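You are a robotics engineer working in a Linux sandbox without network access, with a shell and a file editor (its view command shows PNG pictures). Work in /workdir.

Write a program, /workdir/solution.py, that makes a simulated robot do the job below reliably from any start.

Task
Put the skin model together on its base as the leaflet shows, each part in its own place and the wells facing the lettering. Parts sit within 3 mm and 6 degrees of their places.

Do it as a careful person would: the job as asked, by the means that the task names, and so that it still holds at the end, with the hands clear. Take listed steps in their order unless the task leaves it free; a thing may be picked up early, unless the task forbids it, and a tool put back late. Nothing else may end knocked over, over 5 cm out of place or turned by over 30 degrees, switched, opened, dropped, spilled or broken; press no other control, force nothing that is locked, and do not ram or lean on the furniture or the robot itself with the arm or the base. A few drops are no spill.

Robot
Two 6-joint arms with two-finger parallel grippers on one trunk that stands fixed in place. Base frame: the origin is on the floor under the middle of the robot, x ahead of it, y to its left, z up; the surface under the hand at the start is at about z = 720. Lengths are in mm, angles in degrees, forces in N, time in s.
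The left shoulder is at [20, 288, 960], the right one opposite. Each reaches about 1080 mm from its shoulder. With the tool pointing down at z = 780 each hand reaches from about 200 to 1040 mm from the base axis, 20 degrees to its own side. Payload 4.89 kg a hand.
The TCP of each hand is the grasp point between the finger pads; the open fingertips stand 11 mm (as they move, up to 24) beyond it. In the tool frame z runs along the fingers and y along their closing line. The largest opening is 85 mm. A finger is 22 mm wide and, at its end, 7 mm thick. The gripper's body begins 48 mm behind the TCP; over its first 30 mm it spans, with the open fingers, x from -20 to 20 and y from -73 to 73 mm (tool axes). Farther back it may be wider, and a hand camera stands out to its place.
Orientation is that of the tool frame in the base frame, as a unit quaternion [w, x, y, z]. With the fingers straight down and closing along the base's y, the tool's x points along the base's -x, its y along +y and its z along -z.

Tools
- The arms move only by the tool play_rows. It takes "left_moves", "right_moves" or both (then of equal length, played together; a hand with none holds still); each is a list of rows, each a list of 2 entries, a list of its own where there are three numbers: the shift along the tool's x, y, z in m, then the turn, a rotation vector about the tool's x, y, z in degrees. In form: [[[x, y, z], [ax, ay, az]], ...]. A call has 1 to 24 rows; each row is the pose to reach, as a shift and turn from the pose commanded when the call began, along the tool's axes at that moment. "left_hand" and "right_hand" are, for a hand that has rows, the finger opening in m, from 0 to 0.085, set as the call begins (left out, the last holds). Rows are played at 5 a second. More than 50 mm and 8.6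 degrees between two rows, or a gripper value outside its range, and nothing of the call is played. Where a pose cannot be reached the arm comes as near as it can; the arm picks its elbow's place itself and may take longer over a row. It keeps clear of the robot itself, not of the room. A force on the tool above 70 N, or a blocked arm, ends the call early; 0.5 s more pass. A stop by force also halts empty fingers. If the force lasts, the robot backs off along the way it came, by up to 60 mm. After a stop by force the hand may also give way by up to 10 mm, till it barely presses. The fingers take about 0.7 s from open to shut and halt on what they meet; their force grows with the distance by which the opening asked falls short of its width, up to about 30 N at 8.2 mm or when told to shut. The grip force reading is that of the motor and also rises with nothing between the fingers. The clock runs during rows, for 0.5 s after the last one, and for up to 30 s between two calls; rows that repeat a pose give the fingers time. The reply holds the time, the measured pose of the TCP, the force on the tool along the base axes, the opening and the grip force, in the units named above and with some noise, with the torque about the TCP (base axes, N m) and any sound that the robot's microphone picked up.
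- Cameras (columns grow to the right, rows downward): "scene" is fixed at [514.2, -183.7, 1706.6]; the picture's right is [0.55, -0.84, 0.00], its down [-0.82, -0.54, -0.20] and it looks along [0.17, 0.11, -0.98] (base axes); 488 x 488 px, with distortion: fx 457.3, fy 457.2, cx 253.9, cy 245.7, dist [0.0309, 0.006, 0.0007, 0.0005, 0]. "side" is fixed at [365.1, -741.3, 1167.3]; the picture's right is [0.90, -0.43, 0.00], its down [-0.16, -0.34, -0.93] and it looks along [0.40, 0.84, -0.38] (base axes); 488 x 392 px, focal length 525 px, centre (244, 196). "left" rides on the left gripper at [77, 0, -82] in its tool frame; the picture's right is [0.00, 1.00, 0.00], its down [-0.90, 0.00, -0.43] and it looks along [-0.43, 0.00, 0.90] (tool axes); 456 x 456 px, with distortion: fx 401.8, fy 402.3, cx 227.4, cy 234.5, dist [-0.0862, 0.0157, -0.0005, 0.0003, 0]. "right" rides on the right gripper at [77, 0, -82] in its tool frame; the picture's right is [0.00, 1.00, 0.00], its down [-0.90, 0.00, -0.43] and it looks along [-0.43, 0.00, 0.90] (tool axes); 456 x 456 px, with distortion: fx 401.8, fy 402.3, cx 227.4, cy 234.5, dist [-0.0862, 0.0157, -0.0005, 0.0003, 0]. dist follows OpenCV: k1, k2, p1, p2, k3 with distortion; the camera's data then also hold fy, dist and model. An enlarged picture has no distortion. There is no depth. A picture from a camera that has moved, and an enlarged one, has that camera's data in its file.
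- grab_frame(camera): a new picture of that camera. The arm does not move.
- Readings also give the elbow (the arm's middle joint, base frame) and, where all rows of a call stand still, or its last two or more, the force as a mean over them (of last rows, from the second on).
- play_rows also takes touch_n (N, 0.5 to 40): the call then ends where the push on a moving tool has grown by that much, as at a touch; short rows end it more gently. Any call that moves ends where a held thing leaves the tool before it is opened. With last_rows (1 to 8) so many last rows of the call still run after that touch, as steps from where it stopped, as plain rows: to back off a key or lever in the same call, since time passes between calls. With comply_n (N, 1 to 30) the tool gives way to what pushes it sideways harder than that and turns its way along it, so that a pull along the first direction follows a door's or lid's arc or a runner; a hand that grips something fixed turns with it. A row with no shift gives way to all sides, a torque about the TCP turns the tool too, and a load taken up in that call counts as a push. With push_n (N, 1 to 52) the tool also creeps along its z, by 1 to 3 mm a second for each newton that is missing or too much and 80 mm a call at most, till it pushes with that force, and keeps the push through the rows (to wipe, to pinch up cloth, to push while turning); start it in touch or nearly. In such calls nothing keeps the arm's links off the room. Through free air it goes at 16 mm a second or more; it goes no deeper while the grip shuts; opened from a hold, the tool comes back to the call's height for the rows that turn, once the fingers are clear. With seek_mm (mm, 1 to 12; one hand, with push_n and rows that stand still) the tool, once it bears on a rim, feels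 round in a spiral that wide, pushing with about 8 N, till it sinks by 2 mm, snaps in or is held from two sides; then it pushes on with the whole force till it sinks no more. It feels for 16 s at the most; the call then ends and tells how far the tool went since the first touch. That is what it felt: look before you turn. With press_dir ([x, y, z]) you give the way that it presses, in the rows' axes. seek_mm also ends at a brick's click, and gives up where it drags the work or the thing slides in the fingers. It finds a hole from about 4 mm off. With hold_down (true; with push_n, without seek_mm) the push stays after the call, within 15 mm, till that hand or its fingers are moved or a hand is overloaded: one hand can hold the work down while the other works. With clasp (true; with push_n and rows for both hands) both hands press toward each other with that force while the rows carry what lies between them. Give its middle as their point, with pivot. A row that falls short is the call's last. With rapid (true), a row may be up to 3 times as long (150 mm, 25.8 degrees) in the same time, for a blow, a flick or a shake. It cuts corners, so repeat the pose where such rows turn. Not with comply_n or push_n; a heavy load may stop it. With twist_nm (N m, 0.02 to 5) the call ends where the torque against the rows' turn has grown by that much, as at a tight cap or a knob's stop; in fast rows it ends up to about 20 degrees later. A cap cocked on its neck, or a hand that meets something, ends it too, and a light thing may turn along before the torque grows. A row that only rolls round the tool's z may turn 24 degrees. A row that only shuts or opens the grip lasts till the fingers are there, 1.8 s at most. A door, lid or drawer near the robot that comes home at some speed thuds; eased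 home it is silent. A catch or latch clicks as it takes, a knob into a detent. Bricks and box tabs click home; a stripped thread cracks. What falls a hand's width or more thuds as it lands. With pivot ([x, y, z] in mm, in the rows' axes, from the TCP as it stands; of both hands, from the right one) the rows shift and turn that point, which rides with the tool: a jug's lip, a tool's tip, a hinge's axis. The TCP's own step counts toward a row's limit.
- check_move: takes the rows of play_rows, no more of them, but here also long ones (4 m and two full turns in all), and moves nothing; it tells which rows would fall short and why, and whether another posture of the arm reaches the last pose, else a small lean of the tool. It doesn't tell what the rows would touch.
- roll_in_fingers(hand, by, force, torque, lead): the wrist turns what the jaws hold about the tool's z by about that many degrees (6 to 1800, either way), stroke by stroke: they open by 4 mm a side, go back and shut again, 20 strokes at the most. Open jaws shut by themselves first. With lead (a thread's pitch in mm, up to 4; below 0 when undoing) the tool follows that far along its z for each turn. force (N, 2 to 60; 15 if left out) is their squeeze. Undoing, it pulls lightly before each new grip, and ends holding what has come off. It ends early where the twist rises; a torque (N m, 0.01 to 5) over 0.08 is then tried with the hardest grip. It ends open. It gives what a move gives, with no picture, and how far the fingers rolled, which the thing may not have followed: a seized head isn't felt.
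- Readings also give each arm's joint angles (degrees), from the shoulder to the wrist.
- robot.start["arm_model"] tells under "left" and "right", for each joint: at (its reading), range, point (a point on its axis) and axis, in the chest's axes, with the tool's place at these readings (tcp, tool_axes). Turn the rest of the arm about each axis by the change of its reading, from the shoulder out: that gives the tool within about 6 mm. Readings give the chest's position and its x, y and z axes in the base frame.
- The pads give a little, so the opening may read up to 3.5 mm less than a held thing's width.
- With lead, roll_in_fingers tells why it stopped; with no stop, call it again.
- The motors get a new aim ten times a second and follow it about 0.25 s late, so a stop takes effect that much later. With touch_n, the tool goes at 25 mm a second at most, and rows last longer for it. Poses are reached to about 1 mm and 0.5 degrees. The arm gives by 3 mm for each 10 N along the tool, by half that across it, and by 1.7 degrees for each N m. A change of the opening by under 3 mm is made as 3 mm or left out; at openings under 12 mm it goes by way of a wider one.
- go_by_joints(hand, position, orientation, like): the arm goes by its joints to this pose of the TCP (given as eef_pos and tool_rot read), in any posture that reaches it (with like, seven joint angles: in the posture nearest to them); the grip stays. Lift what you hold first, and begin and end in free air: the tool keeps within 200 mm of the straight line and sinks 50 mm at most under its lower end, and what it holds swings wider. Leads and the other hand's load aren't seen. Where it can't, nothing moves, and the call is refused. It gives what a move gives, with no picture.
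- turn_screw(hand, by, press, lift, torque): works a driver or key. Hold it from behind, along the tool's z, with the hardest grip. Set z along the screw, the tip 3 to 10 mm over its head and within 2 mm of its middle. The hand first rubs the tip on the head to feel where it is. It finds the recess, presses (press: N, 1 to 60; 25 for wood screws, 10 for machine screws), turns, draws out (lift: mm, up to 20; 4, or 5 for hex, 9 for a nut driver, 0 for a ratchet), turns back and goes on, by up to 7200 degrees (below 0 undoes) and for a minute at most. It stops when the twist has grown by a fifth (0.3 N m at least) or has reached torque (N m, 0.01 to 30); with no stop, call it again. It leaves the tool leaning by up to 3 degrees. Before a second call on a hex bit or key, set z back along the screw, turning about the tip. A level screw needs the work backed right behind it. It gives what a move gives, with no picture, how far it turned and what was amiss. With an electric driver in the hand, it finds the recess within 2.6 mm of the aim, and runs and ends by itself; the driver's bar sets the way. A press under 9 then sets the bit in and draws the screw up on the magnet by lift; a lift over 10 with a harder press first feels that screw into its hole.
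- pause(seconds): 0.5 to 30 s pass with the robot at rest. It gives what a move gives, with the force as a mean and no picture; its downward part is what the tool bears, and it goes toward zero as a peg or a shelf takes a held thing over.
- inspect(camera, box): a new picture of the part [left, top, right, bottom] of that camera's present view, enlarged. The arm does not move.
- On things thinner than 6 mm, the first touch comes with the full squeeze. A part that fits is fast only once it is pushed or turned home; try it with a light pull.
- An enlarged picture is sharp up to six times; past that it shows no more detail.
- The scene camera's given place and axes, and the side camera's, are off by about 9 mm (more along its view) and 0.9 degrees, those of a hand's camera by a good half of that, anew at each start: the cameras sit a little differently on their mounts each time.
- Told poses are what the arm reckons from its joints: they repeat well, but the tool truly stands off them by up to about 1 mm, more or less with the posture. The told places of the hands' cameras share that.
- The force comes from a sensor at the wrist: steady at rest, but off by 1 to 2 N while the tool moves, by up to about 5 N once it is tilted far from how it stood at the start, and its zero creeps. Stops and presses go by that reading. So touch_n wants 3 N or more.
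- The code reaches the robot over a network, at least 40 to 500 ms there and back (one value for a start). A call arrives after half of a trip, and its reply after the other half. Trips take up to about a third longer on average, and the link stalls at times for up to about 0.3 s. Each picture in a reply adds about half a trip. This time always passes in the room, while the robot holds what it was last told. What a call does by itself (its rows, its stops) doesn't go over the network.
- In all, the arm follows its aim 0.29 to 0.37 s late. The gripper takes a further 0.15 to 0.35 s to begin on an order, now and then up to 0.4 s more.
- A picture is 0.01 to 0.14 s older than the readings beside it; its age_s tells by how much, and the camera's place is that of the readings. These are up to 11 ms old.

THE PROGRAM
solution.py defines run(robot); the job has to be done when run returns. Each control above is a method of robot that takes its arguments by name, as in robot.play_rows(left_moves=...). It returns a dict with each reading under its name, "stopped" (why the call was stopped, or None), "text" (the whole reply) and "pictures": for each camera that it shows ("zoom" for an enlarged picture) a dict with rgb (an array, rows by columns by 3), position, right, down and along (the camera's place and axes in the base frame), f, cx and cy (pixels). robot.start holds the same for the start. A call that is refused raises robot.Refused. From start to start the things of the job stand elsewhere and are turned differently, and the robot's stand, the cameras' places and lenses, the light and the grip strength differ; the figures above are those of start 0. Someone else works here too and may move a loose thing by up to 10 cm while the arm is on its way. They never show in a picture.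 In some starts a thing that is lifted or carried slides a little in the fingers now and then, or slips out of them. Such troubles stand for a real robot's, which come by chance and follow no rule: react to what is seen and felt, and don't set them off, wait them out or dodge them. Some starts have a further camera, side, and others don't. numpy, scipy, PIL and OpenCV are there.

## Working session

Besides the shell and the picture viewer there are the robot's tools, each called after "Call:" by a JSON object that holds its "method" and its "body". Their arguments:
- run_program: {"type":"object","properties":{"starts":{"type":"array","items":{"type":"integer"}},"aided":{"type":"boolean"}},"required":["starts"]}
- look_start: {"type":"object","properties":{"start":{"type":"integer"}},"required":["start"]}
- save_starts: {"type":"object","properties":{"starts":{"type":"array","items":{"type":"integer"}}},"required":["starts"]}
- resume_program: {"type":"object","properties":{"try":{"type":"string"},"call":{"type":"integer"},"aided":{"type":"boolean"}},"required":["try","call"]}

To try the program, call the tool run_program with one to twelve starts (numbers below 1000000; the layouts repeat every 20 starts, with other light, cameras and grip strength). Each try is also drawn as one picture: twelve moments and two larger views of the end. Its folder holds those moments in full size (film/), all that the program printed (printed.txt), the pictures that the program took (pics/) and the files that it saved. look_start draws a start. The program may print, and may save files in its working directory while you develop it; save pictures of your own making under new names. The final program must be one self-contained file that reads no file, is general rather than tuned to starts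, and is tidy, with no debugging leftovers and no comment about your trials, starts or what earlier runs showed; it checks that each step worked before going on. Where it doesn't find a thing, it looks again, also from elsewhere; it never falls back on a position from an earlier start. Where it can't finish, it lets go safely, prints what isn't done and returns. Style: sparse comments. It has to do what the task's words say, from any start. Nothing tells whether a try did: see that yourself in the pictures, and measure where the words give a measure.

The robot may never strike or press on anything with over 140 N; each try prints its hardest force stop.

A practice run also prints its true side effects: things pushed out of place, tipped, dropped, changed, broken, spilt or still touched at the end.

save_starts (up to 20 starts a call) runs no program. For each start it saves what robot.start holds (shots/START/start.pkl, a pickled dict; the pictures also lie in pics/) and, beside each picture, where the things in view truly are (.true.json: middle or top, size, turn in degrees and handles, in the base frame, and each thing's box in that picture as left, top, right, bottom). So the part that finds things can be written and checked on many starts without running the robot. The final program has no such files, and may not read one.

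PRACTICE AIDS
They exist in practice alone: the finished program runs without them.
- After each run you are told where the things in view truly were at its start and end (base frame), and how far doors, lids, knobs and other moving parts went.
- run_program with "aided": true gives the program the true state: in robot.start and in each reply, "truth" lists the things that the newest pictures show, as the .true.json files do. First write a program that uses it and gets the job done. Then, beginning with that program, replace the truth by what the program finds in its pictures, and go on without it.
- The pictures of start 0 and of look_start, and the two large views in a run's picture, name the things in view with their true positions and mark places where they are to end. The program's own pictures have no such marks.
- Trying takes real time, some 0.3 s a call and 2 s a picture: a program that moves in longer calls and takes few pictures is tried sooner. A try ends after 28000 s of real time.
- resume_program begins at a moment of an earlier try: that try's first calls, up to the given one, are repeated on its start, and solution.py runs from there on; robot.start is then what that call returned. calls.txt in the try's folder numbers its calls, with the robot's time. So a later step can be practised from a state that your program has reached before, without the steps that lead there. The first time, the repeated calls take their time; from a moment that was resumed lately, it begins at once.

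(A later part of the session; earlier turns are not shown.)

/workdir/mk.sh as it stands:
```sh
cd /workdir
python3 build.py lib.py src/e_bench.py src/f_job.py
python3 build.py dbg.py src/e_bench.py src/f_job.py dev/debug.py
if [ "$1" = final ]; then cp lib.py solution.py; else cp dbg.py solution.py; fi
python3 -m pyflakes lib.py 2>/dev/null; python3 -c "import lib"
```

```bash
cd /workdir && cat src/e_bench.py
```

```text
# Finding things

# How far a part may be from where it is thought to be: along and round x, y and z.
STILL, LEVEL = (1, 1, 1, 0.3, 0.3, 1), (3.5, 3.5, 3, 1.5, 1.5, 4)
SLID, ASKEW = (10, 10, 0.1, 0.1, 0.1, 8), (10, 10, 12, 15, 15, 15)


class Bench:
    """What is known of the things on the table, and the looking and travelling that it takes."""

    def __init__(self, robot):
        self.arms = [Arm(robot, side) for side in ("left", "right")]
        self.scene = Camera(robot, "scene")
        self.base, self.board = Thing("base", base_shape()), Thing("board", board_shape())
        self.parts = leaflet_parts(self.base)

    @property
    def table(self):
        return TABLE if self.base.pose is None else self.base.pose[2, 3] - BOARD_HEIGHT

    def other(self, arm):
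        return self.arms[arm is self.arms[0]]

    def cover(self, but=None):
        things = [thing for thing in (self.base, self.board, *self.parts) if thing is not but]
        return np.concatenate([np.empty((0, 5, 3))] + [thing.solid for thing in things if thing.pose is not None])

    def obstacles(self, but=None):
        room = [boxes(frame(self.table * Z), [(0, 2000, -2000, 2000, -50, 0)])]
        if self.board.pose is not None:
            room.append(boxes(self.board.pose @ frame(LEAFLET_FOOT * X, LEAFLET_LEAN * Y), [LEAFLET]))
        return np.concatenate([self.cover(but), *room])

    def beyond_board(self, points):
        return (np.abs(carry(inv(self.board.pose), points)) - self.board.shape.size / 2)[..., :2].max(axis=-1)

    def floor(self, points):
        """The height of what a loose thing at each of these places would lie on."""
        level = np.full(len(points), self.table)
        for thing in (self.board, self.base, *(p for p in self.parts if p.done and p.shape.kind == "layer")):
            over = np.all((np.abs(carry(inv(thing.pose), points)) < thing.shape.size / 2)[:, :2], axis=1)
            level[over] = thing.pose[2, 3] + thing.shape.size[2]
        return level

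    def look(self, camera, points=None):
        view = camera.look(points)
        for arm in self.arms:
            view.blind(boxes(arm.tool, (finger_blocks if arm is camera.arm else hand_blocks)(arm.width)))
        return view

    def measure(self, part, views, spreads, axes=None):
        """Fit a part, farther and farther from where it should be, till it matches well. Returns its likeness."""
        guess, results = part.pose, []
        for order, spread in enumerate(spreads):
            part.pose = guess
            results.append((settle(part, views, spread, self.cover, axes) - 0.01 * order, part.pose))
            if results[-1][0] > part.shape.least + 0.2:
                break
        score, part.pose = max(results, key=lambda result: result[0])
        return score

    def headroom(self, solid, obstacles):
        """Clearance from all that is known and, off the board, from what else may lie there."""
        points = corners(solid).reshape(-1, 3)
        if self.board.pose is not None:
            points = points[self.beyond_board(points) > 30]
        return min(clearance(solid, obstacles), points[:, 2].min(initial=np.inf) - self.table - CLUTTER_HEIGHT)

    def route(self, arm, goal):
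        """The lowest free crossing from above the hand to above the goal."""
        helper = self.other(arm)
        obstacles = np.concatenate([self.obstacles(arm.load), helper.solid(helper.tool)])
        for height in max(arm.aim[2, 3], goal[2, 3]) + np.r_[0:220:15, -30:-150:-30]:
            a, b = (raised(pose, max(0, height - pose[2, 3])) for pose in (arm.aim, goal))
            across = frame(b[:3, 3] - a[:3, 3])
            for way in ([a, b], [a, across @ a, b], [a, inv(across) @ b, b]):
                poses = [pose for leg in zip(way, way[1:]) for pose in between(*leg, 12)]
                if (all(self.headroom(arm.solid(pose), obstacles) > 7 for pose in poses)
                        and all(arm.reaches(pose) for pose in poses[4::4])):
                    return way
        raise Setback(f"the {arm.side} arm finds no free way")

    def go(self, arm, goal, width=None):
        """Rise, cross over and come down at the goal, feeling the way where things may stand."""
        way = self.route(arm, goal)
        low = self.table + MODEL_HEIGHT - corners(arm.solid(goal))[..., 2].min()
        slow = np.clip(low, 0, way[-1][2, 3] - goal[2, 3])
        there = arm.move(*way, raised(goal, slow), step=25 if arm.load else 45, width=width)
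        if not there or (slow > 0 and not arm.move(goal, step=8, touch=8)):
            raise Setback(f"the {arm.side} arm was stopped on its way")

    def park(self, arm):
        if norm(arm.tool[:3, 3] - arm.rest[:3, 3]) > 20:
            self.go(arm, arm.rest)

    def seek_base(self, views):
        """Look for the base all over these pictures; its pose stays as it was if it is not there."""
        base, before = self.base, self.base.pose
        grid = np.array(list(product(range(450, 1000, 16), range(-400, 401, 16), range(-80, 91, 10))))
        poses = frame(grid * (X + Y) + (self.table + BOARD_HEIGHT) * Z, grid * Z)
        poses = poses[np.any([view.shows(poses[:, :3, 3], -60) for view in views], axis=0)]
        base.pose = poses[np.argmax(match(base.shape, poses, views, 8, count=60))]
        spread = (12, 12, 8, 0.5, 0.5, 6) if before is None else (12, 12, 0.01, 0.01, 0.01, 6)
        if settle(base, views, spread, lambda thing: self.cover(thing)[:0]) < 0.65:
            base.pose = before

    def find_base(self):
        for camera in (self.scene, *(arm.camera for arm in self.arms)):
            for arm in self.arms:
                self.park(arm)
            if camera.arm:
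                self.go(camera.arm, camera.vantage(np.array([700, 100 * camera.arm.outward, TABLE]), 0, 0, 500))
            self.seek_base([self.look(camera)])
            if self.base.pose is not None:
                return
        raise Setback("the base is not to be seen")

    def follow_base(self):
        """Take note of it if the base has been moved, with all that is on it."""
        before = self.base.pose
        self.seek_base([self.look(self.scene, self.base.surroundings(110))])
        shift, turn = self.base.off(before)
        if norm(shift) < 2 and turn < 1.2:
            self.base.pose = before
        for part in self.parts:
            if part.done:
                part.pose = part.goal

    def calibrate(self, arm):
        """Find how the camera sits on the hand from views all round the base. Returns the base's pose."""
        base, views = self.base, []
        for yaw, tilt, distance in ((0, 0, 330), (45, 20, 260), (90, 0, 215), (-45, 20, 260), (-90, 0, 215)):
            self.go(arm, arm.camera.vantage(carry(base.pose, 26 * Z), yaw * arm.outward, tilt, distance), OPEN)
            views.append(self.look(arm.camera, base.surroundings(20)))
            if len(views) == 1:
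                settle(base, views, (15, 15, 10, 1, 1, 3), self.cover)
            slacks = [Slack(views, (8, 8, 8, 1, 1, 1)), Slack([base], (20, 20, 20, 1, 1, 3), frame(base.middle))]
            fit([base], views, slacks, (14, 10, 7, 4, 2.5, 1.5, 1, 0.8), self.cover)
            arm.camera.fix = inv(views[0].told) @ views[0].pose
        if min(likeness(base, [view], self.cover(base)) for view in views) < 0.65:
            arm.camera.fix = np.eye(4)
            raise Setback(f"the views of the {arm.side} camera do not agree")
        self.park(arm)
        return frame(base.pose[:3, 3], turn_of(base.pose) * Z)

    def prepare(self):
        """Bring the three cameras and both arms to agree on where the base is."""
        base, board = self.base, self.board
        base.pose = board.pose = None
        self.find_base()
        rough = base.pose
        poses = np.array([self.calibrate(arm) for arm in self.arms])
        agreed = frame(poses[:, :3, 3].mean(axis=0), turn_of(poses).mean(axis=0))
        for arm, pose in zip(self.arms, poses):
            arm.correct(agreed[:3, 3] - pose[:3, 3])
        base.pose = rough
        view = self.look(self.scene, base.surroundings(60))
        if settle(base, [view], (12, 12, 8, 0.5, 0.5, 2), self.cover) > 0.6:
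            self.scene.fix = inv(view.told) @ frame(agreed[:3, 3] - base.pose[:3, 3]) @ view.pose
        base.pose = agreed
        board.pose = agreed @ frame((BOARD_AHEAD, 0, -BOARD_HEIGHT))
        views = self.tiles(1)
        slacks = [Slack(views, (10, 10, 10, 1, 1, 1)), Slack([board], (2, 2, 0.1, 0.01, 0.01, 0.2), board.pose)]
        fit([base, board], views, slacks, (10, 7, 5, 3, 2, 1.2), self.cover)
        self.scene.fix = inv(views[0].told) @ views[0].pose
        self.locate(views)

    def tiles(self, spread):
        """Scene pictures of the board and, with a spread over one, of more table round it."""
        places = spread * np.array(list(product((-150, 80), (-250, 0, 250), [0])))
        tile = spread * np.array([(-120, 120, -135, 135, 0, 30)])
        return [self.look(self.scene, corners(boxes(self.board.pose @ frame(at), tile))) for at in places]

    def doubt(self, part, poses):
        """What speaks against these poses before any picture is asked."""
        middles = carry(poses, part.shape.middle)
        doubt = 0.2 * ramp(self.beyond_board(middles), 60, 220)
        if part.shape.kind != "vessel":
            doubt += 0.08 * (poses[..., 2, 2] < 0.7)
        for place in part.mistaken:
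            doubt += 0.12 * (norm(middles - place) < 15)
        for thing in self.parts:
            if thing is not part and thing.pose is not None and thing.shape.kind == part.shape.kind:
                inside = np.abs(carry(inv(thing.pose), middles) - thing.shape.middle) < thing.shape.size / 2 + 3
                doubt += inside.all(axis=-1)
        return doubt

    def search(self, part, views, spreads):
        """Look for a part all over these pictures; its pose is None if it is not there."""
        shape = part.shape
        results = [(shape.least, None)]

        def weigh(poses):
            for part.pose in poses:
                results.append((self.measure(part, views, spreads) - self.doubt(part, part.pose), part.pose))
            part.pose = max(results, key=lambda result: result[0])[1]

        seats = [p.goal for p in self.parts if p.host is part.host and p.host.done and not p.done]
        weigh([*candidates(shape, views, self.floor, partial(self.doubt, part), 6), *seats])
        if part.pose is not None and shape.kind == "layer":
            weigh(part.pose @ frame(shape.middle, 180 * np.eye(3)) @ frame(-shape.middle))

    def locate(self, views):
        """Check on the loose parts, and search for those that are not where they were."""
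        loose = [part for part in self.parts if not part.done]
        for part in loose:
            if part.lost or part.pose is None or self.measure(part, views, [STILL]) < part.shape.least + 0.1:
                part.pose = None
        for part in loose:
            if part.pose is None:
                self.search(part, views, [LEVEL, ASKEW] if part.lost else [LEVEL])

    def find(self, part):
        """Look for a part from above, then farther out, then with the hands' cameras."""
        self.follow_base()
        for spread in (1, 1.6):
            self.locate(self.tiles(spread))
            if part.pose is not None:
                return
        for (x, y, yaw), arm in product(((-60, 30, -45), (70, 80, -45), (-100, 220, 0), (-250, 100, 0)), self.arms):
            self.park(self.other(arm))
            target = carry(self.board.pose, (x, y * arm.outward, 20))
            self.go(arm, arm.camera.vantage(target, yaw * arm.outward, 10, 320), OPEN)
            self.search(part, [self.look(arm.camera)], [LEVEL, ASKEW])
            if part.pose is not None:
                return
        raise Setback(f"the {part.name} is not to be seen")

    def best_vantage(self, arm, part, options, avoid=None, unlike=()):
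        """Of these (yaw, tilt, distance), the free and reachable one that shows the part best."""
        points, cover = carry(part.pose, part.shape.edges[::5, :3]), self.cover(part)
        ranked = []
        for order, option in enumerate(options):
            tool = arm.camera.vantage(part.middle, *option)
            eye = arm.camera.aimed(tool).eye
            hidden = np.mean(first_hit(eye, points, cover, shrink=0.8) < 1)
            alike = sum(ramp(angle(unit(eye - part.middle), unit(view.eye - part.middle)), 45, 10) for view in unlike)
            ranked.append((hidden + alike + 0.015 * order, order, tool))
        for _, _, tool in sorted(ranked):
            solid = boxes(tool, hand_blocks(OPEN))
            if (self.headroom(solid, self.obstacles()) > 12 and arm.reaches(tool)
                    and (avoid is None or clearance(solid, avoid) > 35)):
                return tool
        return None

    def examine(self, part):
        """Measure a part where it lies, from two sides."""
        arm = min(self.arms, key=lambda arm: norm(arm.shoulder - part.middle))
        self.park(self.other(arm))
        near = 165 + 1.2 * part.shape.radius
        options = [(yaw * arm.outward, tilt, distance) for distance, tilt, yaw
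                   in product((near, near + 70), (15, 0, 30), (0, -40, -80, 40, 80))]
        views, place = [], part.middle
        for _ in range(2):
            tool = self.best_vantage(arm, part, options, unlike=views)
            if tool is None:
                raise Setback(f"the {part.name} cannot be looked at")
            self.go(arm, tool, OPEN)
            views.append(self.look(arm.camera, part.surroundings(16)))
            if self.measure(part, views, [LEVEL, ASKEW]) < part.shape.least:
                part.mistaken.append(place)
                raise Setback(f"the {part.name} is not where it was seen")
        lowest = corners(boxes(part.shape.equals(part.pose)[0], part.shape.blocks))[..., 2].min()
        gap = lowest - self.floor(part.middle[None])[0]
        if not part.tick_off() and abs(gap) < 3:
            part.pose = raised(part.pose, -gap)
```

```bash
cd /workdir && cat src/f_job.py
```

```text
# The job

Plan = namedtuple("Plan", "cost arm grip held goal")
Push = namedtuple("Push", "arm first last goal")


class Job(Bench):
    """Takes the parts one by one to their seats."""

    def __init__(self, robot):
        super().__init__(robot)
        self.robot = robot
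        self.shaken = False

    def stance(self, arm, part, poses, grip, obstacles, costs, limit):
        """The cheapest of these poses of a part at which the hand can use the grip, and its cost."""
        tools = poses @ grip.pose
        lean, yaw = attitude(tools)
        costs = costs + (norm(lean) / 30) ** 2 + ((yaw + 30 * arm.outward) / 200) ** 2 + 8 * np.abs(tools[:, 2, 1])
        costs[(norm(lean) > 53) | (np.abs(yaw) > 135)] = np.inf
        for tool in part.blocked:
            costs += 3 * (norm(tools[:, :3, 3] - tool[:3, 3]) < 12) * (np.abs(tools[:, :3, 1] @ tool[:3, 1]) > 0.8)
        best = None
        for index in np.argsort(costs):
            if costs[index] >= limit:
                break
            hand = np.concatenate([boxes(raised(tools[index], up), hand_blocks(grip.opening)) for up in (0, 20, 45)])
            room = clearance(hand, obstacles)
            cost = costs[index] + 3 * ramp(room, 2.8, 1) + ramp(room, 10, 1)
            if room > 1 and cost < limit and arm.reaches(tools[index]):
                limit, best = cost, poses[index]
        return limit, best

    def plan(self, part, start, goals, costs, limit):
        """The best arm and grip to take a part from one pose to any of some others, or None."""
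        obstacles, starts, best = self.obstacles(part), part.shape.equals(start), None
        nearest = min(norm(arm.shoulder - start[:3, 3]) for arm in self.arms)
        for grip, arm in product(sorted(part.shape.grips, key=lambda grip: grip.cost), self.arms):
            cost = grip.cost + (norm(arm.shoulder - start[:3, 3]) - nearest) / 100
            taking, held = self.stance(arm, part, starts, grip, obstacles, cost, limit)
            if held is not None:
                total, goal = self.stance(arm, part, goals, grip, obstacles, taking + costs(goals @ grip.pose), limit)
                if goal is not None:
                    limit, best = total, Plan(total, arm, grip, held, goal)
        return best

    def plan_to_seat(self, part, start, limit=14.0):
        def costs(tools):
            # Upright and, on a peg, with the jaws' flat side to the front, where the other hand watches from.
            sideways = np.abs(tools[:, :3, 1] @ self.base.pose[:3, 1]) * (part.shape.kind == "peg")
            return 3 * sideways + 99 * (angle(tools[:, :3, 2], -Z) > 33)

        return self.plan(part, start, part.shape.equals(raised(part.goal, part.shape.drop)), costs, limit)

    def spots(self, part):
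        """Sets of poses in which a part would lie free, the most handy first."""
        shape, obstacles = part.shape, self.obstacles(part)
        grid = carry(self.board.pose, list(product(range(-280, 121, 40), range(-160, 161, 40), [0])))
        grid[:, 2] = self.floor(grid)
        deep, wide = shape.size[0] / 2 + 40, shape.radius + 25
        free = [at for at in grid if at[2] < self.table + BOARD_HEIGHT + 1 and norm(at - part.middle) > 30
                and clearance(boxes(frame(at), [(-deep, deep, -wide, wide, 3, 120)]), obstacles) > 1
                and abs(self.beyond_board(at)) > deep]
        free.sort(key=lambda at: norm(at - part.middle) + at[0])
        for rest, at in product(shape.rests(), free[:4]):
            yield np.concatenate([shape.equals(frame(at, yaw * Z) @ rest) for yaw in (0, 180)])

    def plan_to_lift(self, part, start, limit=14.0):
        return self.plan(part, start, part.shape.equals(raised(start, 120)), lambda tools: 0.0, limit)

    def plan_to_spot(self, part, start):
        plans = (self.plan(part, start, goals, lambda tools: 0.0, 22.0) for goals in self.spots(part))
        return self.plan_to_lift(part, start) and next(filter(None, plans), None)

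    def plan_to_shove(self, part, plan_next):
        """A plan to push a hemmed-in part by its end till the next plan can be made."""
        obstacles, limit, best = self.obstacles(part), 14.0, None
        level = part.shape.equals(part.pose)[0]
        lengthwise = unit(level[:3, np.argmax(part.shape.size * (np.abs(level[2, :3]) < 0.7))] * (X + Y))
        for travel, way in product(range(120, 29, -15), (lengthwise, -lengthwise)):
            swept = [boxes(frame(step * way + 3 * Z) @ level, part.shape.blocks) for step in range(5, travel + 6, 15)]
            if clearance(np.concatenate(swept), obstacles) < -2:
                continue
            then = plan_next(part, frame((travel - 3) * way) @ level, limit - travel / 100)
            if then:
                cost, push = self.stroke(part, way, travel, obstacles, then.cost + travel / 100, limit)
                limit, best = cost, push or best
        return best

    def stroke(self, part, way, travel, obstacles, spent, limit):
        """The cheapest stroke of the shut fingers that pushes a part this way, and its cost."""
        outline = corners(boxes(part.shape.equals(part.pose)[0], part.shape.blocks)).reshape(-1, 3)
        depth = (part.middle - outline) @ way
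        behind = part.middle - (depth.max() + 19) * way
        behind[2] = max(outline[depth > depth.max() - 12, 2].min(), self.floor(behind[None])[0] + 3)
        best = None
        for aside, tilt, turn, arm in product((0, 6, -6, 10, -10), (0, 8, -8, 16, -16), range(0, 360, 90), self.arms):
            yaw = (np.degrees(np.arctan2(way[1], way[0])) + turn + 180) % 360 - 180
            cost = spent + abs(aside) / 5 + abs(tilt) / 30 + (turn % 180 > 0) + norm(arm.shoulder - behind) / 1000
            if cost >= limit or abs(yaw) > 135:
                continue
            tip = frame(behind + aside * np.cross(Z, way) + abs(tilt) / 8 * Z, tilt * Y)
            first = tip @ frame(turn=yaw * Z) @ DOWN @ frame(-finger_length(0) * Z)
            last = frame((travel + (12 if turn % 180 else 8)) * way + 2 * Z) @ first
            hand = np.array([boxes(pose, hand_blocks(0)) for pose in between(first, last, 15)])
            tips, rest = (clearance(half.reshape(-1, 5, 3), obstacles) for half in np.split(hand, [4], axis=1))
            cost += 2 * ramp(rest, 10, 3)
            if cost < limit and tips > 2 and rest > 3 and arm.reaches(first) and arm.reaches(last):
                limit, best = cost, Push(arm, first, last, frame(travel * way) @ part.pose)
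        return limit, best

    def shove(self, part, push):
        arm = push.arm
        self.park(self.other(arm))
        self.approach(arm, push.first, 0)
        self.recheck(arm, part)
        if not arm.move(push.first, step=5, touch=4):
            raise Setback(f"something is in the way beside the {part.name}")
        free = arm.move(push.last, step=5, touch=7 if part.shape.kind == "layer" else 4)
        part.pose = frame((arm.tool - push.last)[:3, 3] * (X + Y)) @ push.goal
        arm.move(frame(5 * unit((push.first - push.last)[:3, 3]) + Z) @ arm.aim)
        if not free:
            raise Setback(f"the {part.name} does not slide freely")

    def approach(self, arm, tool, width):
        """Bring the hand to the lowest point straight above this pose at which it is well clear."""
        obstacles = self.obstacles()
        for up in range(15, 150, 5):
            if all(self.headroom(boxes(raised(tool, up), hand_blocks(w)), obstacles) > 9 for w in (width, arm.width)):
                break
        self.go(arm, raised(tool, up), width)

    def recheck(self, arm, part):
        """A last look at a part from right above it."""
        before = part.pose
        view = self.look(arm.camera, part.surroundings(8))
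        score = self.measure(part, [view], [(1.5, 1.5, 0.1, 0.1, 0.1, 1), SLID])
        shift, turn = part.off(before)
        if score < part.shape.least - 0.1 or norm(shift) > 5 or turn > 5:
            raise Setback(f"the {part.name} is no longer where it was")

    def take(self, part, plan):
        arm, grip = plan.arm, plan.grip
        self.park(self.other(arm))
        part.pose = plan.held
        self.approach(arm, part.pose @ grip.pose, OPEN)
        self.recheck(arm, part)
        tool = part.pose @ grip.pose
        arm.move(raised(tool, arm.aim[2, 3] - tool[2, 3]), width=grip.opening)
        arm.fingers(grip.opening)
        if not arm.move(tool, step=5, touch=4) and norm(arm.tool[:3, 3] - tool[:3, 3]) > 1.5:
            part.blocked.append(tool)
            raise Setback(f"the fingers met something on their way to the {part.name}")
        arm.fingers(0)
        if not -min(4, 0.85 * grip.span) < arm.width - grip.span < 2.5:
            arm.fingers(max(grip.opening, arm.width + 8))
            part.mistaken.append(part.middle)
            raise Setback(f"the fingers did not close on the {part.name}")
        held = inv(arm.tool) @ part.pose
        squeezed = frame((held @ grip.pose)[:3, 3] * (X + Z), turn_of(held @ grip.pose) * Y)
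        arm.load, arm.grip, arm.in_hand = part, grip, squeezed @ inv(grip.pose)
        part.mistaken, part.blocked = [], []
        arm.move(raised(arm.aim, 14), step=7)

    def built(self):
        return [self.base] + [part for part in self.parts if part.done]

    def sight(self, part, arms):
        """Pictures of a part at the model, each lined up with what is already built."""
        points = np.concatenate([part.surroundings(8), corners(boxes(part.goal, [(-30, 30, -35, 35, 0, 30)]))])
        views = [self.look(arm.camera, points) for arm in arms]
        for arm, view in zip(arms, views):
            owners = [view]
            if arm.load:
                part.pose = arm.tool @ arm.in_hand
                owners.append(part)
            slack = Slack(owners, (0.6, 0.6, 0.6, 0.12, 0.12, 0.12), view.pose)
            wide = part.solid + np.outer((0, 0, 0, 0, 3), X + Y + Z)
            fit(self.built(), [view], [slack], (2, 1.2, 0.8), lambda thing: np.concatenate([self.cover(thing), wide]))
        top = copy([thing for thing in self.built() if thing.shape.axis is None][-1])
        cover = np.concatenate([wide] + [thing.solid for thing in self.built() if thing.shape is not top.shape])
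        score = likeness(top, views, cover)
        if score < max(0.5, settle(top, views, SLID, lambda thing: cover) - 0.12):
            raise Setback("the model is no longer where it was")
        return views

    def check_load(self, arm, views):
        """Measure how the part sits in the fingers now."""
        part = arm.load
        guess = part.pose
        pads = guess @ inv(arm.in_hand) @ frame((finger_length(arm.width) - 6) * Z)
        spreads = [(3, 0.4, 3, 1, 4, 1), (3, 0.4, 9, 1, 5, 1), (8, 0.6, 8, 2, 18, 2)]
        if self.measure(part, views, spreads, pads) < part.shape.least - 0.12:
            raise Setback(f"the {part.name} does not sit in the fingers as it should")
        arm.in_hand = arm.in_hand @ inv(guess) @ part.pose

    def insert(self, arm, goal):
        """Lower the held part into its seat while the other hand's camera watches."""
        part, helper = arm.load, self.other(arm)
        entry = part.stages[0]
        self.go(arm, raised(goal, entry + SAG + 8) @ inv(arm.in_hand))
        busy = np.concatenate([arm.solid(raised(arm.aim, -down)) for down in np.linspace(-40, entry + SAG + 8, 5)])
        options = [(yaw * helper.outward, tilt, distance) for distance, tilt, yaw
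                   in product((290, 340, 400), (42, 30), (-50, -65) if part.shape.kind == "vessel" else (-20, -40))]
        post = self.best_vantage(helper, part, options, avoid=busy)
        arms = [arm] if post is None else [arm, helper]
        if post is not None:
            self.go(helper, raised(post, -entry / 3), OPEN)
        nudges = iter(0.9 * np.array([NONE, X, -X, Y, -Y]))
        nudge, aligned = NONE, False
        for _ in range(16):
            self.check_load(arm, self.sight(part, arms))
            shift, turn = part.off(part.goal)
            seated = frame(nudge) @ part.nearest(part.goal) @ inv(part.pose) @ arm.tool
            height = shift[2]
            if not aligned and height > entry + 1:
                arm.move(raised(seated, max(height, entry + 6)), raised(seated, entry + 3), step=10)
                height, aligned = entry + 3, True
                if norm(shift[:2]) > 2 or turn > 2:
                    continue
            depth = max([stage - 9 for stage in part.stages if 24 < stage < height + 5], default=-1.5)
            free = arm.move(raised(seated, height - 1), raised(seated, depth), step=4, touch=5)
            left = arm.tool[2, 3] - seated[2, 3]
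            if left < part.shape.drop + 1.5:
                self.release(arm)
                return arms
            if not free:
                nudge, aligned = next(nudges, None), False
                if nudge is None:
                    break
                arm.move(raised(arm.aim, 4))
        raise Setback(f"the {part.name} does not go into its place")

    def release(self, arm):
        arm.load = None
        arm.fingers(arm.grip.opening)
        arm.move(raised(arm.aim, 12), step=6)
        arm.move(raised(arm.aim, 48))

    def confirm(self, part, arms):
        """Check that a part which was just let go sits in its place."""
        arms[0].fingers(OPEN)
        part.pose = part.nearest(part.goal)
        score = settle(part, self.sight(part, arms), (2, 2, 2, 2, 2, 2), self.cover)
        for arm in arms[1:]:
            self.park(arm)
        if score > part.shape.least:
            part.tick_off()

    def put_down(self, arm, goal):
        part = arm.load
        above = goal @ inv(arm.in_hand)
        while self.headroom(arm.solid(above), self.obstacles(part)) < 9:
            above = raised(above, 5)
        self.go(arm, above)
        arm.move(raised(goal, -6) @ inv(arm.in_hand), step=4, touch=3)
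        self.release(arm)

    def advance(self, part):
        """One step with a part: seat it, or else make it easier to take."""
        if part.lost or part.pose is None:
            self.clear_hands()
            self.find(part)
        self.examine(part)
        if part.done:
            return
        uncovered = list(takewhile(lambda thing: thing.shape.axis is not None, reversed(self.built())))
        on_top = part.shape.kind == "layer" and any(clearance(part.solid, thing.solid) < 4 for thing in uncovered)
        if self.shaken and uncovered and not on_top:
            self.shaken = False
            for thing in uncovered:
                thing.done = False
        elif not on_top and (plan := self.plan_to_seat(part, part.pose)):
            self.take(part, plan)
            self.shaken = True
            self.confirm(part, self.insert(plan.arm, plan.goal))
            self.shaken = not part.done
        elif not on_top and part.shape.kind == "layer" and (push := self.plan_to_shove(part, self.plan_to_seat)):
            self.shove(part, push)
        elif plan := self.plan_to_spot(part, part.pose):
            self.take(part, plan)
            self.put_down(plan.arm, plan.goal)
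        elif push := self.plan_to_shove(part, self.plan_to_lift):
            self.shove(part, push)
        else:
            raise Setback(f"there is no way to take the {part.name}")

    def clear_hands(self):
        """Lay down what is held, if need be right below the hand, and take both hands away."""
        for arm in sorted(self.arms, key=lambda arm: (arm.load is not None, arm.tool[0, 3])):
            if part := arm.load:
                obstacles = self.obstacles(part)
                goals = (self.stance(arm, part, poses, arm.grip, obstacles, 0.0, 20.0)[1] for poses in self.spots(part))
                below = raised(part.pose, self.table - part.middle[2])
                self.put_down(arm, next((goal for goal in goals if goal is not None), below))
            self.park(arm)

    def attempt(self, step, times=1):
        for _ in range(times):
            try:
                step()
                return True
            except (Setback, self.robot.Refused) as setback:
                print(f"Setback: {setback}.")
        return False

    def missing(self):
        return [part for part in self.parts if not part.done]

    def assemble(self):
        if self.attempt(self.prepare, times=3):
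            while self.missing() and (part := self.missing()[0]).tries < TRIES:
                part.tries += 1
                part.lost = not self.attempt(partial(self.advance, part))


def run(robot):
    job = Job(robot)
    try:
        job.assemble()
    finally:
        if not job.attempt(job.clear_hands, times=3):
            print("The hands could not be taken clear.")
        names = ", ".join(part.name for part in job.missing())
        print(f"Not in place: {names}." if names else "The skin model is put together.")
```

```bash
cd /workdir && cat dev/debug.py && cat l.sh dev/troubles.py && sh mk.sh && ls runs | tail -20 && free -m
```

```text
# ---- practice-only instrumentation
import pickle, sys, time, traceback, os
np.set_printoptions(precision=1, suppress=True, linewidth=200)
class _D: t = 0; n = 0; truth = {}; k = 0; out = None; pics = True; dir = '.'
def _log(*a):
    print(f'[{_D.n} {_D.t:.0f}s]', *a, file=_D.out, flush=True)
_N = {'fat layer': 'fat layer', 'dermis': 'dermis layer', 'epidermis': 'epidermis layer', 'artery': 'model artery', 'vein': 'model vein', 'sweat gland': 'sweat gland', 'nerve ending': 'nerve ending', 'left hair': 'hair follicle', 'right hair': 'hair follicle'}
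class _Rec:
    def __init__(s, robot):
        s.r = robot; s.start = robot.start; s.Refused = robot.Refused; s.f = open('calls.pkl' if _D.dir == '.' else os.devnull, 'wb'); pickle.dump([('start', {}, dict(robot.start))], s.f)
    def __getattr__(s, name):
        def call(**kw):
            r = getattr(s.r, name)(**kw); pickle.dump([(name, kw, dict(r))], s.f); _D.n += 1; _D.t = r.get('t', _D.t)
            if r.get('pictures'):
                for nm in {t['name'] for t in r.get('truth') or []}: _D.truth[nm] = [t for t in r['truth'] if t['name'] == nm]
            if name == 'play_rows' and (r['stopped'] or kw.get('touch_n', 8) != 8 or 'push_n' in kw or kw.get('left_hand', kw.get('right_hand')) == 0):
                h = 'left' if 'left_moves' in kw else 'right'
                _log('   play', h, r[h + '_eef_pos'], 'F', r[h + '_wrist_force'], 'w', r[h + '_width'], (r['stopped'] or '')[:70])
            return r
        return call
def _draw(view, thing, cover):
    im = np.ascontiguousarray(view.rgb.astype(np.uint8)[:, :, ::-1])
    cv2.drawContours(im, cv2.findContours(view.clear, cv2.RETR_LIST, cv2.CHAIN_APPROX_SIMPLE)[0], -1, (255, 255, 0), 1)
    pts, _, miss, w = misfit(thing, view, 0.9, cover)
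    if len(pts):
        for p, m in zip(view.project(pts), miss):
            cv2.circle(im, tuple(int(v) for v in p * 8), 8, (0, 255, 0) if np.isfinite(m) else (255, 0, 255), -1, cv2.LINE_AA, 3)
    return cv2.resize(im, (456, 456))
def _err(thing):
    ts = _D.truth.get(_N.get(thing.name))
    if not ts or thing.pose is None: return ''
    t = min(ts, key=lambda t: norm(thing.middle - t['centre']))
    return f"err {thing.middle - t['centre']} true yaw {t['yaw']} tilt {t['tilt']}"
_settle = settle
def settle(thing, views, spread, cover_of, *a, **k):
    was = likeness(thing, views, cover_of(thing)) if sys._getframe(1).f_code.co_name == 'sight' else None
    before = thing.middle; score = _settle(thing, views, spread, cover_of, *a, **k)
    f = sys._getframe(1)
    while f.f_code.co_name in ('<listcomp>', '<genexpr>', 'measure'): f = f.f_back
    who = f.f_code.co_name
    if was is not None:
        _log(f'  model {thing.name} {was:.2f} best {score:.2f} moved {thing.middle - before}')
    elif who not in ('weigh', 'locate'):
        _log(f'  {who} {thing.name} {score:.2f} at {thing.middle} moved {thing.middle - before} z-axis {np.degrees(np.arcsin(thing.pose[:2, 2].clip(-1,1)))} y-axis {np.degrees(np.arcsin(thing.pose[[0,2], 1].clip(-1,1)))}', _err(thing))
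        if _D.pics: cv2.imwrite(f'{_D.dir}/o{_D.n:03d}_{who}.jpg', np.hstack([_draw(v, thing, cover_of(thing)) for v in views[:3]]))
    return score
def _wrap(cls, name, show):
    f = getattr(cls, name)
    def g(self, *a, **k):
        t = time.process_time(); r = f(self, *a, **k); m = show(self, r, *a)
        if m: _log(name, m, f'cpu {time.process_time() - t:.1f}')
        return r
    setattr(cls, name, g)
def _pl(p):
    if not p: return 'none'
    a, b = attitude(p.held @ p.grip.pose), attitude(p.goal @ p.grip.pose)
    return f'{p.cost:.1f} {p.arm.side} grip {p.grip.pose[:3, 3]} open {p.grip.opening} pick {a[0][:2]} {a[1]:.0f} place {b[0][:2]} {b[1]:.0f} at {p.goal[:3, 3]}'
_wrap(Bench, 'search', lambda s, r, p, *a: f"{p.name} {None if p.pose is None else (p.middle, p.pose[2, 2].round(2))} {_err(p)}")
_wrap(Bench, 'calibrate', lambda s, r, a: f'{r[:3, 3]} {turn_of(r)} fix {a.camera.fix[:3, 3]}')
_wrap(Job, 'plan_to_seat', lambda s, r, p, *a: len(a) == 1 and f'{p.name} {_pl(r)}')
_wrap(Job, 'plan_to_spot', lambda s, r, p, *a: f'{p.name} {_pl(r)}')
_wrap(Job, 'plan_to_shove', lambda s, r, p, *a: f'{p.name} {r and (r.arm.side, r.first[:3, 3], r.last[:3, 3], attitude(r.first))}')
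_wrap(Job, 'advance', lambda s, r, p, *a: f'{p.name} done={p.done} ' + (f'{p.off(p.goal)}' if p.done else ''))
_init = Setback.__init__
def _sb(self, *a):
    _init(self, *a); _log('SETBACK', *a)
Setback.__init__ = _sb
_run = run
def run(robot):
    rec = _Rec(robot); _D.out = _D.out or open('log.txt', 'w')
    try:
        _run(rec)
    except Exception:
        _log(traceback.format_exc()); print('CRASH', traceback.format_exc()[-300:])
    finally:
        rec.f.close()
#!/bin/sh
# l.sh run from to
awk -v a=$2 -v b=$3 '{n=substr($1,2)+0; if (n>=a && n<=b) print}' runs/$1/log.txt | sed 's/np.float64//g; s/array//g; s/  */ /g; s/\[ /[/g; s/ \]/]/g; s/stopped in row \([0-9]*\) ([a-z]* hand): the force on the tool changed.*/TOUCH\1/; s/ y-axis \[[^]]*\]//; s/\. / /g' | cut -c1-200
import sys,glob,pickle,re,numpy as np
np.set_printoptions(precision=1,suppress=True)
names=('fat layer','dermis layer','epidermis layer','model artery','model vein','sweat gland','nerve ending')
for d in sorted(sum((glob.glob(f'/workdir/runs/{a}*') for a in sys.argv[1:]),[]),key=lambda d:int(d.split('start')[1])):
    out=[]; L=open(d+'/log.txt').read().split('\n'); low={}
    for l in L:
        m=re.match(r'\[(\d+) \d+s\]\s+(\w+) ([a-z ]+) ([\d.]+) at \[(.*?)\] moved \[(.*?)\] z-axis \[(.*?)\]',l)
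        if m:
            mv=np.array(m[6].split(),float); z=np.array(m[7].split(),float)
            if m[2]=='check_load' and (np.abs(mv).max()>3.5 or np.abs(z).max()>3): out.append(f'{m[1]} slide {m[3]} {mv} {z}')
            if m[2] in('check_load','confirm','recheck') and float(m[4])<0.72: out.append(f'{m[1]} low {m[2]} {m[3]} {m[4]}')
        if 'SETBACK' in l or 'Error' in l: out.append(l[:90])
    print(d.split('/')[-1],L[-2].split(']')[0][1:],'|','; '.join(out))
013_start0
014_start1
014_start2
014_start3
014_start4
014_start7
014_start9
015_start10
015_start11
015_start12
015_start13
015_start14
015_start15
015_start16
015_start17
015_start19
015_start5
015_start6
015_start8
replay
               total        used        free      shared  buff/cache   available
Mem:            3984         351        3298          13         563        3633
Swap:              0           0           0
```

Call:
{"method": "run_program", "body": {"starts": [6,8,12,13,15,18], "aided": true}}

```text
start 6: the program ran to its end; ended at 397 s after 214 calls; force stops 0; side effects: none; picture: runs/016_start6/film.png
truly, at the start (base frame, mm): fat layer middle [887.0, 190.0, 741.0], turned 89.0 degrees; dermis layer middle [887.0, -22.0, 746.0], turned -94.0 degrees; epidermis layer middle [801.0, 40.0, 734.0], turned -90.0 degrees; model artery middle [750.0, 240.0, 742.0], turned -90.0 degrees; model vein middle [750.0, -160.0, 742.0], turned -90.0 degrees; hair follicle middle [660.0, 265.0, 762.0], turned -90.0 degrees; sweat gland middle [660.0, -135.0, 751.0], turned -90.0 degrees; nerve ending middle [583.0, 285.0, 740.0], turned -47.0 degrees; hair follicle middle [660.0, -185.0, 762.0], turned -90.0 degrees; purple toner plug middle [702.0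, -348.0, 726.0], turned 90.0 degrees; yellow toner plug middle [702.0, -306.0, 726.0], turned 90.0 degrees; red toner plug middle [702.0, -390.0, 726.0], turned 90.0 degrees; purple toner plug middle [642.0, -327.0, 726.0], turned 90.0 degrees; red toner plug middle [642.0, -369.0, 726.0], turned 90.0 degrees; yellow toner plug middle [642.0, -284.0, 726.0], turned 90.0 degrees; orange toner plug middle [702.0, -433.0, 726.0], turned 90.0 degrees
truly, at the end (base frame, mm): fat layer middle [705.0, 40.0, 763.0], turned -90.0 degrees; dermis layer middle [887.0, -22.0, 746.0], turned -94.0 degrees; epidermis layer middle [801.0, 40.0, 734.0], turned -90.0 degrees; model artery middle [706.0, 57.0, 776.0], turned -90.0 degrees; model vein middle [705.0, 24.0, 776.0], turned -90.0 degrees; hair follicle middle [660.0, 265.0, 762.0], turned -90.0 degrees; sweat gland middle [660.0, -135.0, 751.0], turned -90.0 degrees; nerve ending middle [583.0, 285.0, 740.0], turned -47.0 degrees; hair follicle middle [660.0, -185.0, 762.0], turned -90.0 degrees; green toner plug middle [642.0, -497.0, 726.0], turned 90.0 degrees; blue toner plug middle [642.0, -454.0, 726.0], turned 90.0 degrees; orange toner plug middle [642.0, -412.0, 726.0], turned 90.0 degrees; red toner plug middle [642.0, -369.0, 726.0], turned 90.0 degrees; purple toner plug middle [642.0, -327.0, 726.0], turned 90.0 degrees; purple face towel middle [700.0, 476.0, 743.0], its own corners [[628.0, 554.0, 728.0], [622.0, 397.0, 739.0], [764.0, 405.0, 753.0], [716.0, 532.0, 763.0]], 29% lying open; white towel dish middle [700.0, 475.0, 740.0], turned -90.0 degrees
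Setback: the right arm was stopped on its way.
Setback: the right arm was stopped on its way.
Setback: the right arm was stopped on its way.
Setback: the right arm was stopped on its way.
Setback: the right arm was stopped on its way.
Setback: the right arm was stopped on its way.
Setback: the right arm was stopped on its way.
Setback: the right arm was stopped on its way.
Setback: the right arm was stopped on its way.
Setback: the right arm was stopped on its way.
Setback: the right arm was stopped on its way.
Setback: the right arm was stopped on its way.
Not in place: dermis, sweat gland, nerve ending, left hair, right hair, epidermis.

start 8: the program ran to its end; ended at 708 s after 319 calls; force stops 0; side effects: none; picture: runs/016_start8/film.png
truly, at the start (base frame, mm): fat layer middle [870.0, 170.0, 741.0], turned -90.0 degrees; dermis layer middle [898.0, -138.0, 746.0], turned 93.0 degrees; epidermis layer middle [801.0, 40.0, 734.0], turned -90.0 degrees; model artery middle [750.0, 240.0, 742.0], turned -90.0 degrees; model vein middle [750.0, -160.0, 742.0], turned -90.0 degrees; hair follicle middle [660.0, 265.0, 762.0], turned -90.0 degrees; sweat gland middle [690.0, -249.0, 743.0], turned 161.0 degrees; nerve ending middle [587.0, 367.0, 740.0], turned 22.0 degrees; hair follicle middle [660.0, -185.0, 762.0], turned -90.0 degrees; red toner plug middle [642.0, -369.0, 726.0], turned 90.0 degrees; purple toner plug middle [642.0, -327.0, 726.0], turned 90.0 degrees; orange toner plug middle [642.0, -412.0, 726.0], turned 90.0 degrees; yellow toner plug middle [642.0, -284.0, 726.0], turned 90.0 degrees; purple toner plug middle [702.0, -348.0, 726.0], turned 90.0 degrees; red toner plug middle [702.0, -390.0, 726.0],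 turned 90.0 degrees; yellow toner plug middle [702.0, -306.0, 726.0], turned 90.0 degrees
truly, at the end (base frame, mm): fat layer middle [705.0, 40.0, 763.0], turned -90.0 degrees; dermis layer middle [705.0, 40.0, 794.0], turned -90.0 degrees; epidermis layer middle [705.0, 40.0, 818.0], turned -90.0 degrees; model artery middle [706.0, 56.0, 776.0], turned -90.0 degrees; model vein middle [705.0, 24.0, 776.0], turned -90.0 degrees; hair follicle middle [683.0, 82.0, 822.0], turned -160.0 degrees; sweat gland middle [683.0, 54.0, 811.0], turned -169.0 degrees; nerve ending middle [683.0, 26.0, 808.0], turned -20.0 degrees; hair follicle middle [682.0, -2.0, 822.0], turned -15.0 degrees; green toner plug middle [642.0, -497.0, 726.0], turned 90.0 degrees; blue toner plug middle [642.0, -454.0, 726.0], turned 90.0 degrees; orange toner plug middle [642.0, -412.0, 726.0], turned 90.0 degrees; red toner plug middle [642.0, -369.0, 726.0], turned 90.0 degrees; purple toner plug middle [642.0, -327.0, 726.0], turned 90.0 degrees; purple face towel middle [700.0, 476.0, 743.0], its own corners [[628.0, 554.0, 728.0], [622.0, 397.0, 739.0], [764.0, 405.0, 753.0], [716.0, 532.0, 763.0]], 29% lying open; white towel dish middle [700.0, 475.0, 740.0], turned -90.0 degrees
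The skin model is put together.

start 12: the program ran to its end; ended at 626 s after 310 calls; force stops 0; side effects: none; picture: runs/016_start12/film.png
truly, at the start (base frame, mm): fat layer middle [870.0, 120.0, 741.0], turned -90.0 degrees; dermis layer middle [870.0, -140.0, 746.0], turned -90.0 degrees; epidermis layer middle [801.0, -10.0, 734.0], turned -90.0 degrees; model artery middle [750.0, 190.0, 742.0], turned -90.0 degrees; model vein middle [750.0, -210.0, 742.0], turned -90.0 degrees; hair follicle middle [660.0, 215.0, 762.0], turned -90.0 degrees; sweat gland middle [660.0, -185.0, 751.0], turned -90.0 degrees; nerve ending middle [588.0, 295.0, 740.0], turned -47.0 degrees; hair follicle middle [660.0, -235.0, 762.0], turned -90.0 degrees; skin model base middle [705.0, -10.0, 776.0], turned -90.0 degrees; purple toner plug middle [642.0, -377.0, 726.0], turned 90.0 degrees; yellow toner plug middle [642.0, -334.0, 726.0], turned 90.0 degrees; red toner plug middle [642.0, -419.0, 726.0], turned 90.0 degrees; orange toner plug middle [642.0, -462.0, 726.0], turned 90.0 degrees; yellow toner plug middle [702.0, -356.0, 726.0], turned 90.0 degrees; purple toner plug middle [702.0, -398.0, 726.0], turned 90.0 degrees
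truly, at the end (base frame, mm): fat layer middle [705.0, -10.0, 763.0], turned -90.0 degrees; dermis layer middle [705.0, -10.0, 794.0], turned -90.0 degrees; epidermis layer middle [705.0, -10.0, 818.0], turned -90.0 degrees; model artery middle [705.0, 6.0, 776.0], turned -90.0 degrees; model vein middle [706.0, -26.0, 776.0], turned -90.0 degrees; hair follicle middle [683.0, -52.0, 822.0], turned -150.0 degrees; sweat gland middle [683.0, 4.0, 811.0], turned -45.0 degrees; nerve ending middle [682.0, -24.0, 808.0], turned -107.0 degrees; hair follicle middle [683.0, 32.0, 822.0], turned -15.0 degrees; orange toner plug middle [642.0, -462.0, 726.0], turned 90.0 degrees; blue toner plug middle [642.0, -504.0, 726.0], turned 90.0 degrees; red toner plug middle [642.0, -419.0, 726.0], turned 90.0 degrees; green toner plug middle [642.0, -547.0, 726.0], turned 90.0 degrees; purple toner plug middle [642.0, -377.0, 726.0], turned 90.0 degrees; yellow toner plug middle [642.0, -334.0, 726.0], turned 90.0 degrees; purple face towel middle [700.0, 426.0, 743.0], its own corners [[628.0, 504.0, 728.0], [622.0, 347.0, 739.0], [764.0, 355.0, 753.0], [716.0, 482.0, 763.0]], 29% lying open
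The skin model is put together.

start 13: the program ran to its end; ended at 630 s after 338 calls; force stops 0; side effects: none; picture: runs/016_start13/film.png
truly, at the start (base frame, mm): fat layer middle [853.0, 222.0, 741.0], turned 107.0 degrees; dermis layer middle [870.0, -90.0, 746.0], turned -90.0 degrees; epidermis layer middle [801.0, 40.0, 734.0], turned -90.0 degrees; model artery middle [750.0, 240.0, 742.0], turned -90.0 degrees; model vein middle [750.0, -160.0, 742.0], turned -90.0 degrees; hair follicle middle [660.0, 265.0, 762.0], turned -90.0 degrees; sweat gland middle [659.0, -95.0, 751.0], turned -122.0 degrees; nerve ending middle [654.0, 159.0, 748.0], turned -11.0 degrees; hair follicle middle [660.0, -185.0, 762.0], turned -90.0 degrees; purple toner plug middle [642.0, -327.0, 726.0], turned 90.0 degrees; yellow toner plug middle [642.0, -284.0, 726.0], turned 90.0 degrees; red toner plug middle [642.0, -369.0, 726.0], turned 90.0 degrees; orange toner plug middle [642.0, -412.0, 726.0], turned 90.0 degrees; yellow toner plug middle [702.0, -306.0, 726.0], turned 90.0 degrees; purple toner plug middle [702.0, -348.0, 726.0], turned 90.0 degrees; skin model base middle [705.0, 40.0, 776.0], turned -90.0 degrees
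truly, at the end (base frame, mm): fat layer middle [705.0, 40.0, 763.0], turned -90.0 degrees; dermis layer middle [705.0, 40.0, 794.0], turned -90.0 degrees; epidermis layer middle [705.0, 39.0, 818.0], turned -90.0 degrees; model artery middle [705.0, 56.0, 776.0], turned -90.0 degrees; model vein middle [705.0, 24.0, 776.0], turned -90.0 degrees; hair follicle middle [683.0, -2.0, 822.0], turned -165.0 degrees; sweat gland middle [682.0, 54.0, 811.0], turned -93.0 degrees; nerve ending middle [682.0, 26.0, 808.0], turned -25.0 degrees; hair follicle middle [683.0, 82.0, 822.0], turned -15.0 degrees; green toner plug middle [642.0, -497.0, 726.0], turned 90.0 degrees; blue toner plug middle [642.0, -454.0, 726.0], turned 90.0 degrees; orange toner plug middle [642.0, -412.0, 726.0], turned 90.0 degrees; red toner plug middle [642.0, -369.0, 726.0], turned 90.0 degrees; purple toner plug middle [642.0, -327.0, 726.0], turned 90.0 degrees; purple face towel middle [700.0, 476.0, 743.0], its own corners [[628.0, 554.0, 728.0], [622.0, 397.0, 739.0], [764.0, 405.0, 753.0], [716.0, 532.0, 763.0]], 29% lying open; white towel dish middle [700.0, 475.0, 740.0], turned -90.0 degrees
Setback: the epidermis is no longer where it was.
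The skin model is put together.

start 15: the program ran to its end; ended at 607 s after 330 calls; force stops 0; side effects: none; picture: runs/016_start15/film.png
truly, at the start (base frame, mm): fat layer middle [848.0, 234.0, 741.0], turned -79.0 degrees; dermis layer middle [884.0, -130.0, 746.0], turned -95.0 degrees; epidermis layer middle [801.0, 40.0, 734.0], turned -90.0 degrees; model artery middle [750.0, 240.0, 742.0], turned -90.0 degrees; model vein middle [750.0, -160.0, 742.0], turned -90.0 degrees; hair follicle middle [660.0, 265.0, 762.0], turned -90.0 degrees; sweat gland middle [668.0, -91.0, 751.0], turned -11.0 degrees; nerve ending middle [669.0, 185.0, 748.0], turned -117.0 degrees; hair follicle middle [660.0, -185.0, 762.0], turned -90.0 degrees; yellow toner plug middle [642.0, -284.0, 726.0], turned 90.0 degrees; purple toner plug middle [642.0, -327.0, 726.0], turned 90.0 degrees; yellow toner plug middle [702.0, -306.0, 726.0], turned 90.0 degrees; red toner plug middle [642.0, -369.0, 726.0], turned 90.0 degrees; purple face towel middle [700.0, 476.0, 743.0], its own corners [[628.0, 554.0, 728.0], [622.0, 397.0, 739.0], [764.0, 405.0, 753.0], [716.0, 532.0, 763.0]], 29% lying open; purple toner plug middle [702.0, -348.0, 726.0], turned 90.0 degrees; skin model base middle [705.0, 40.0, 776.0], turned -90.0 degrees
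truly, at the end (base frame, mm): fat layer middle [705.0, 40.0, 763.0], turned -90.0 degrees; dermis layer middle [706.0, 40.0, 794.0], turned -90.0 degrees; epidermis layer middle [706.0, 40.0, 818.0], turned -90.0 degrees; model artery middle [705.0, 56.0, 776.0], turned -90.0 degrees; model vein middle [705.0, 24.0, 776.0], turned -90.0 degrees; hair follicle middle [683.0, -2.0, 822.0], turned -165.0 degrees; sweat gland middle [684.0, 54.0, 811.0], turned 43.0 degrees; nerve ending middle [684.0, 26.0, 808.0], turned -176.0 degrees; hair follicle middle [684.0, 82.0, 822.0], turned -15.0 degrees; green toner plug middle [642.0, -497.0, 726.0], turned 90.0 degrees; blue toner plug middle [642.0, -454.0, 726.0], turned 90.0 degrees; orange toner plug middle [642.0, -412.0, 726.0], turned 90.0 degrees; red toner plug middle [642.0, -369.0, 726.0], turned 90.0 degrees; purple toner plug middle [642.0, -327.0, 726.0], turned 90.0 degrees; purple face towel middle [700.0, 476.0, 743.0], its own corners [[628.0, 554.0, 728.0], [622.0, 397.0, 739.0], [764.0, 405.0, 753.0], [716.0, 532.0, 763.0]], 29% lying open; white towel dish middle [700.0, 475.0, 740.0], turned -90.0 degrees
The skin model is put together.

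start 18: the program ran to its end; ended at 580 s after 330 calls; force stops 0; side effects: none; picture: runs/016_start18/film.png
truly, at the start (base frame, mm): fat layer middle [893.0, 206.0, 741.0], turned -90.0 degrees; dermis layer middle [870.0, -90.0, 746.0], turned -90.0 degrees; epidermis layer middle [801.0, 40.0, 734.0], turned -90.0 degrees; model artery middle [750.0, 240.0, 742.0], turned -90.0 degrees; model vein middle [750.0, -160.0, 742.0], turned -90.0 degrees; hair follicle middle [660.0, 265.0, 762.0], turned -90.0 degrees; sweat gland middle [660.0, -238.0, 743.0], turned -114.0 degrees; nerve ending middle [699.0, 332.0, 740.0], turned 29.0 degrees; hair follicle middle [660.0, -185.0, 762.0], turned -90.0 degrees; yellow toner plug middle [642.0, -284.0, 726.0], turned 90.0 degrees; purple toner plug middle [642.0, -327.0, 726.0], turned 90.0 degrees; red toner plug middle [642.0, -369.0, 726.0], turned 90.0 degrees; skin model base middle [705.0, 40.0, 776.0], turned -90.0 degrees; orange toner plug middle [642.0, -412.0, 726.0], turned 90.0 degrees; yellow toner plug middle [702.0, -306.0, 726.0], turned 90.0 degrees; purple toner plug middle [702.0, -348.0, 726.0], turned 90.0 degrees
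truly, at the end (base frame, mm): fat layer middle [705.0, 40.0, 763.0], turned -90.0 degrees; dermis layer middle [705.0, 40.0, 794.0], turned -90.0 degrees; epidermis layer middle [705.0, 40.0, 818.0], turned -90.0 degrees; model artery middle [706.0, 56.0, 776.0], turned -90.0 degrees; model vein middle [705.0, 24.0, 776.0], turned -90.0 degrees; hair follicle middle [683.0, -1.0, 822.0], turned -165.0 degrees; sweat gland middle [683.0, 55.0, 811.0], turned -75.0 degrees; nerve ending middle [683.0, 26.0, 808.0], turned -16.0 degrees; hair follicle middle [683.0, 82.0, 822.0], turned -15.0 degrees; green toner plug middle [642.0, -497.0, 726.0], turned 90.0 degrees; blue toner plug middle [642.0, -454.0, 726.0], turned 90.0 degrees; orange toner plug middle [642.0, -412.0, 726.0], turned 90.0 degrees; red toner plug middle [642.0, -369.0, 726.0], turned 90.0 degrees; purple toner plug middle [642.0, -327.0, 726.0], turned 90.0 degrees; purple face towel middle [700.0, 476.0, 743.0], its own corners [[628.0, 554.0, 728.0], [622.0, 397.0, 739.0], [764.0, 405.0, 753.0], [716.0, 532.0, 763.0]], 29% lying open; white towel dish middle [700.0, 475.0, 740.0], turned -90.0 degrees
The skin model is put together.
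```

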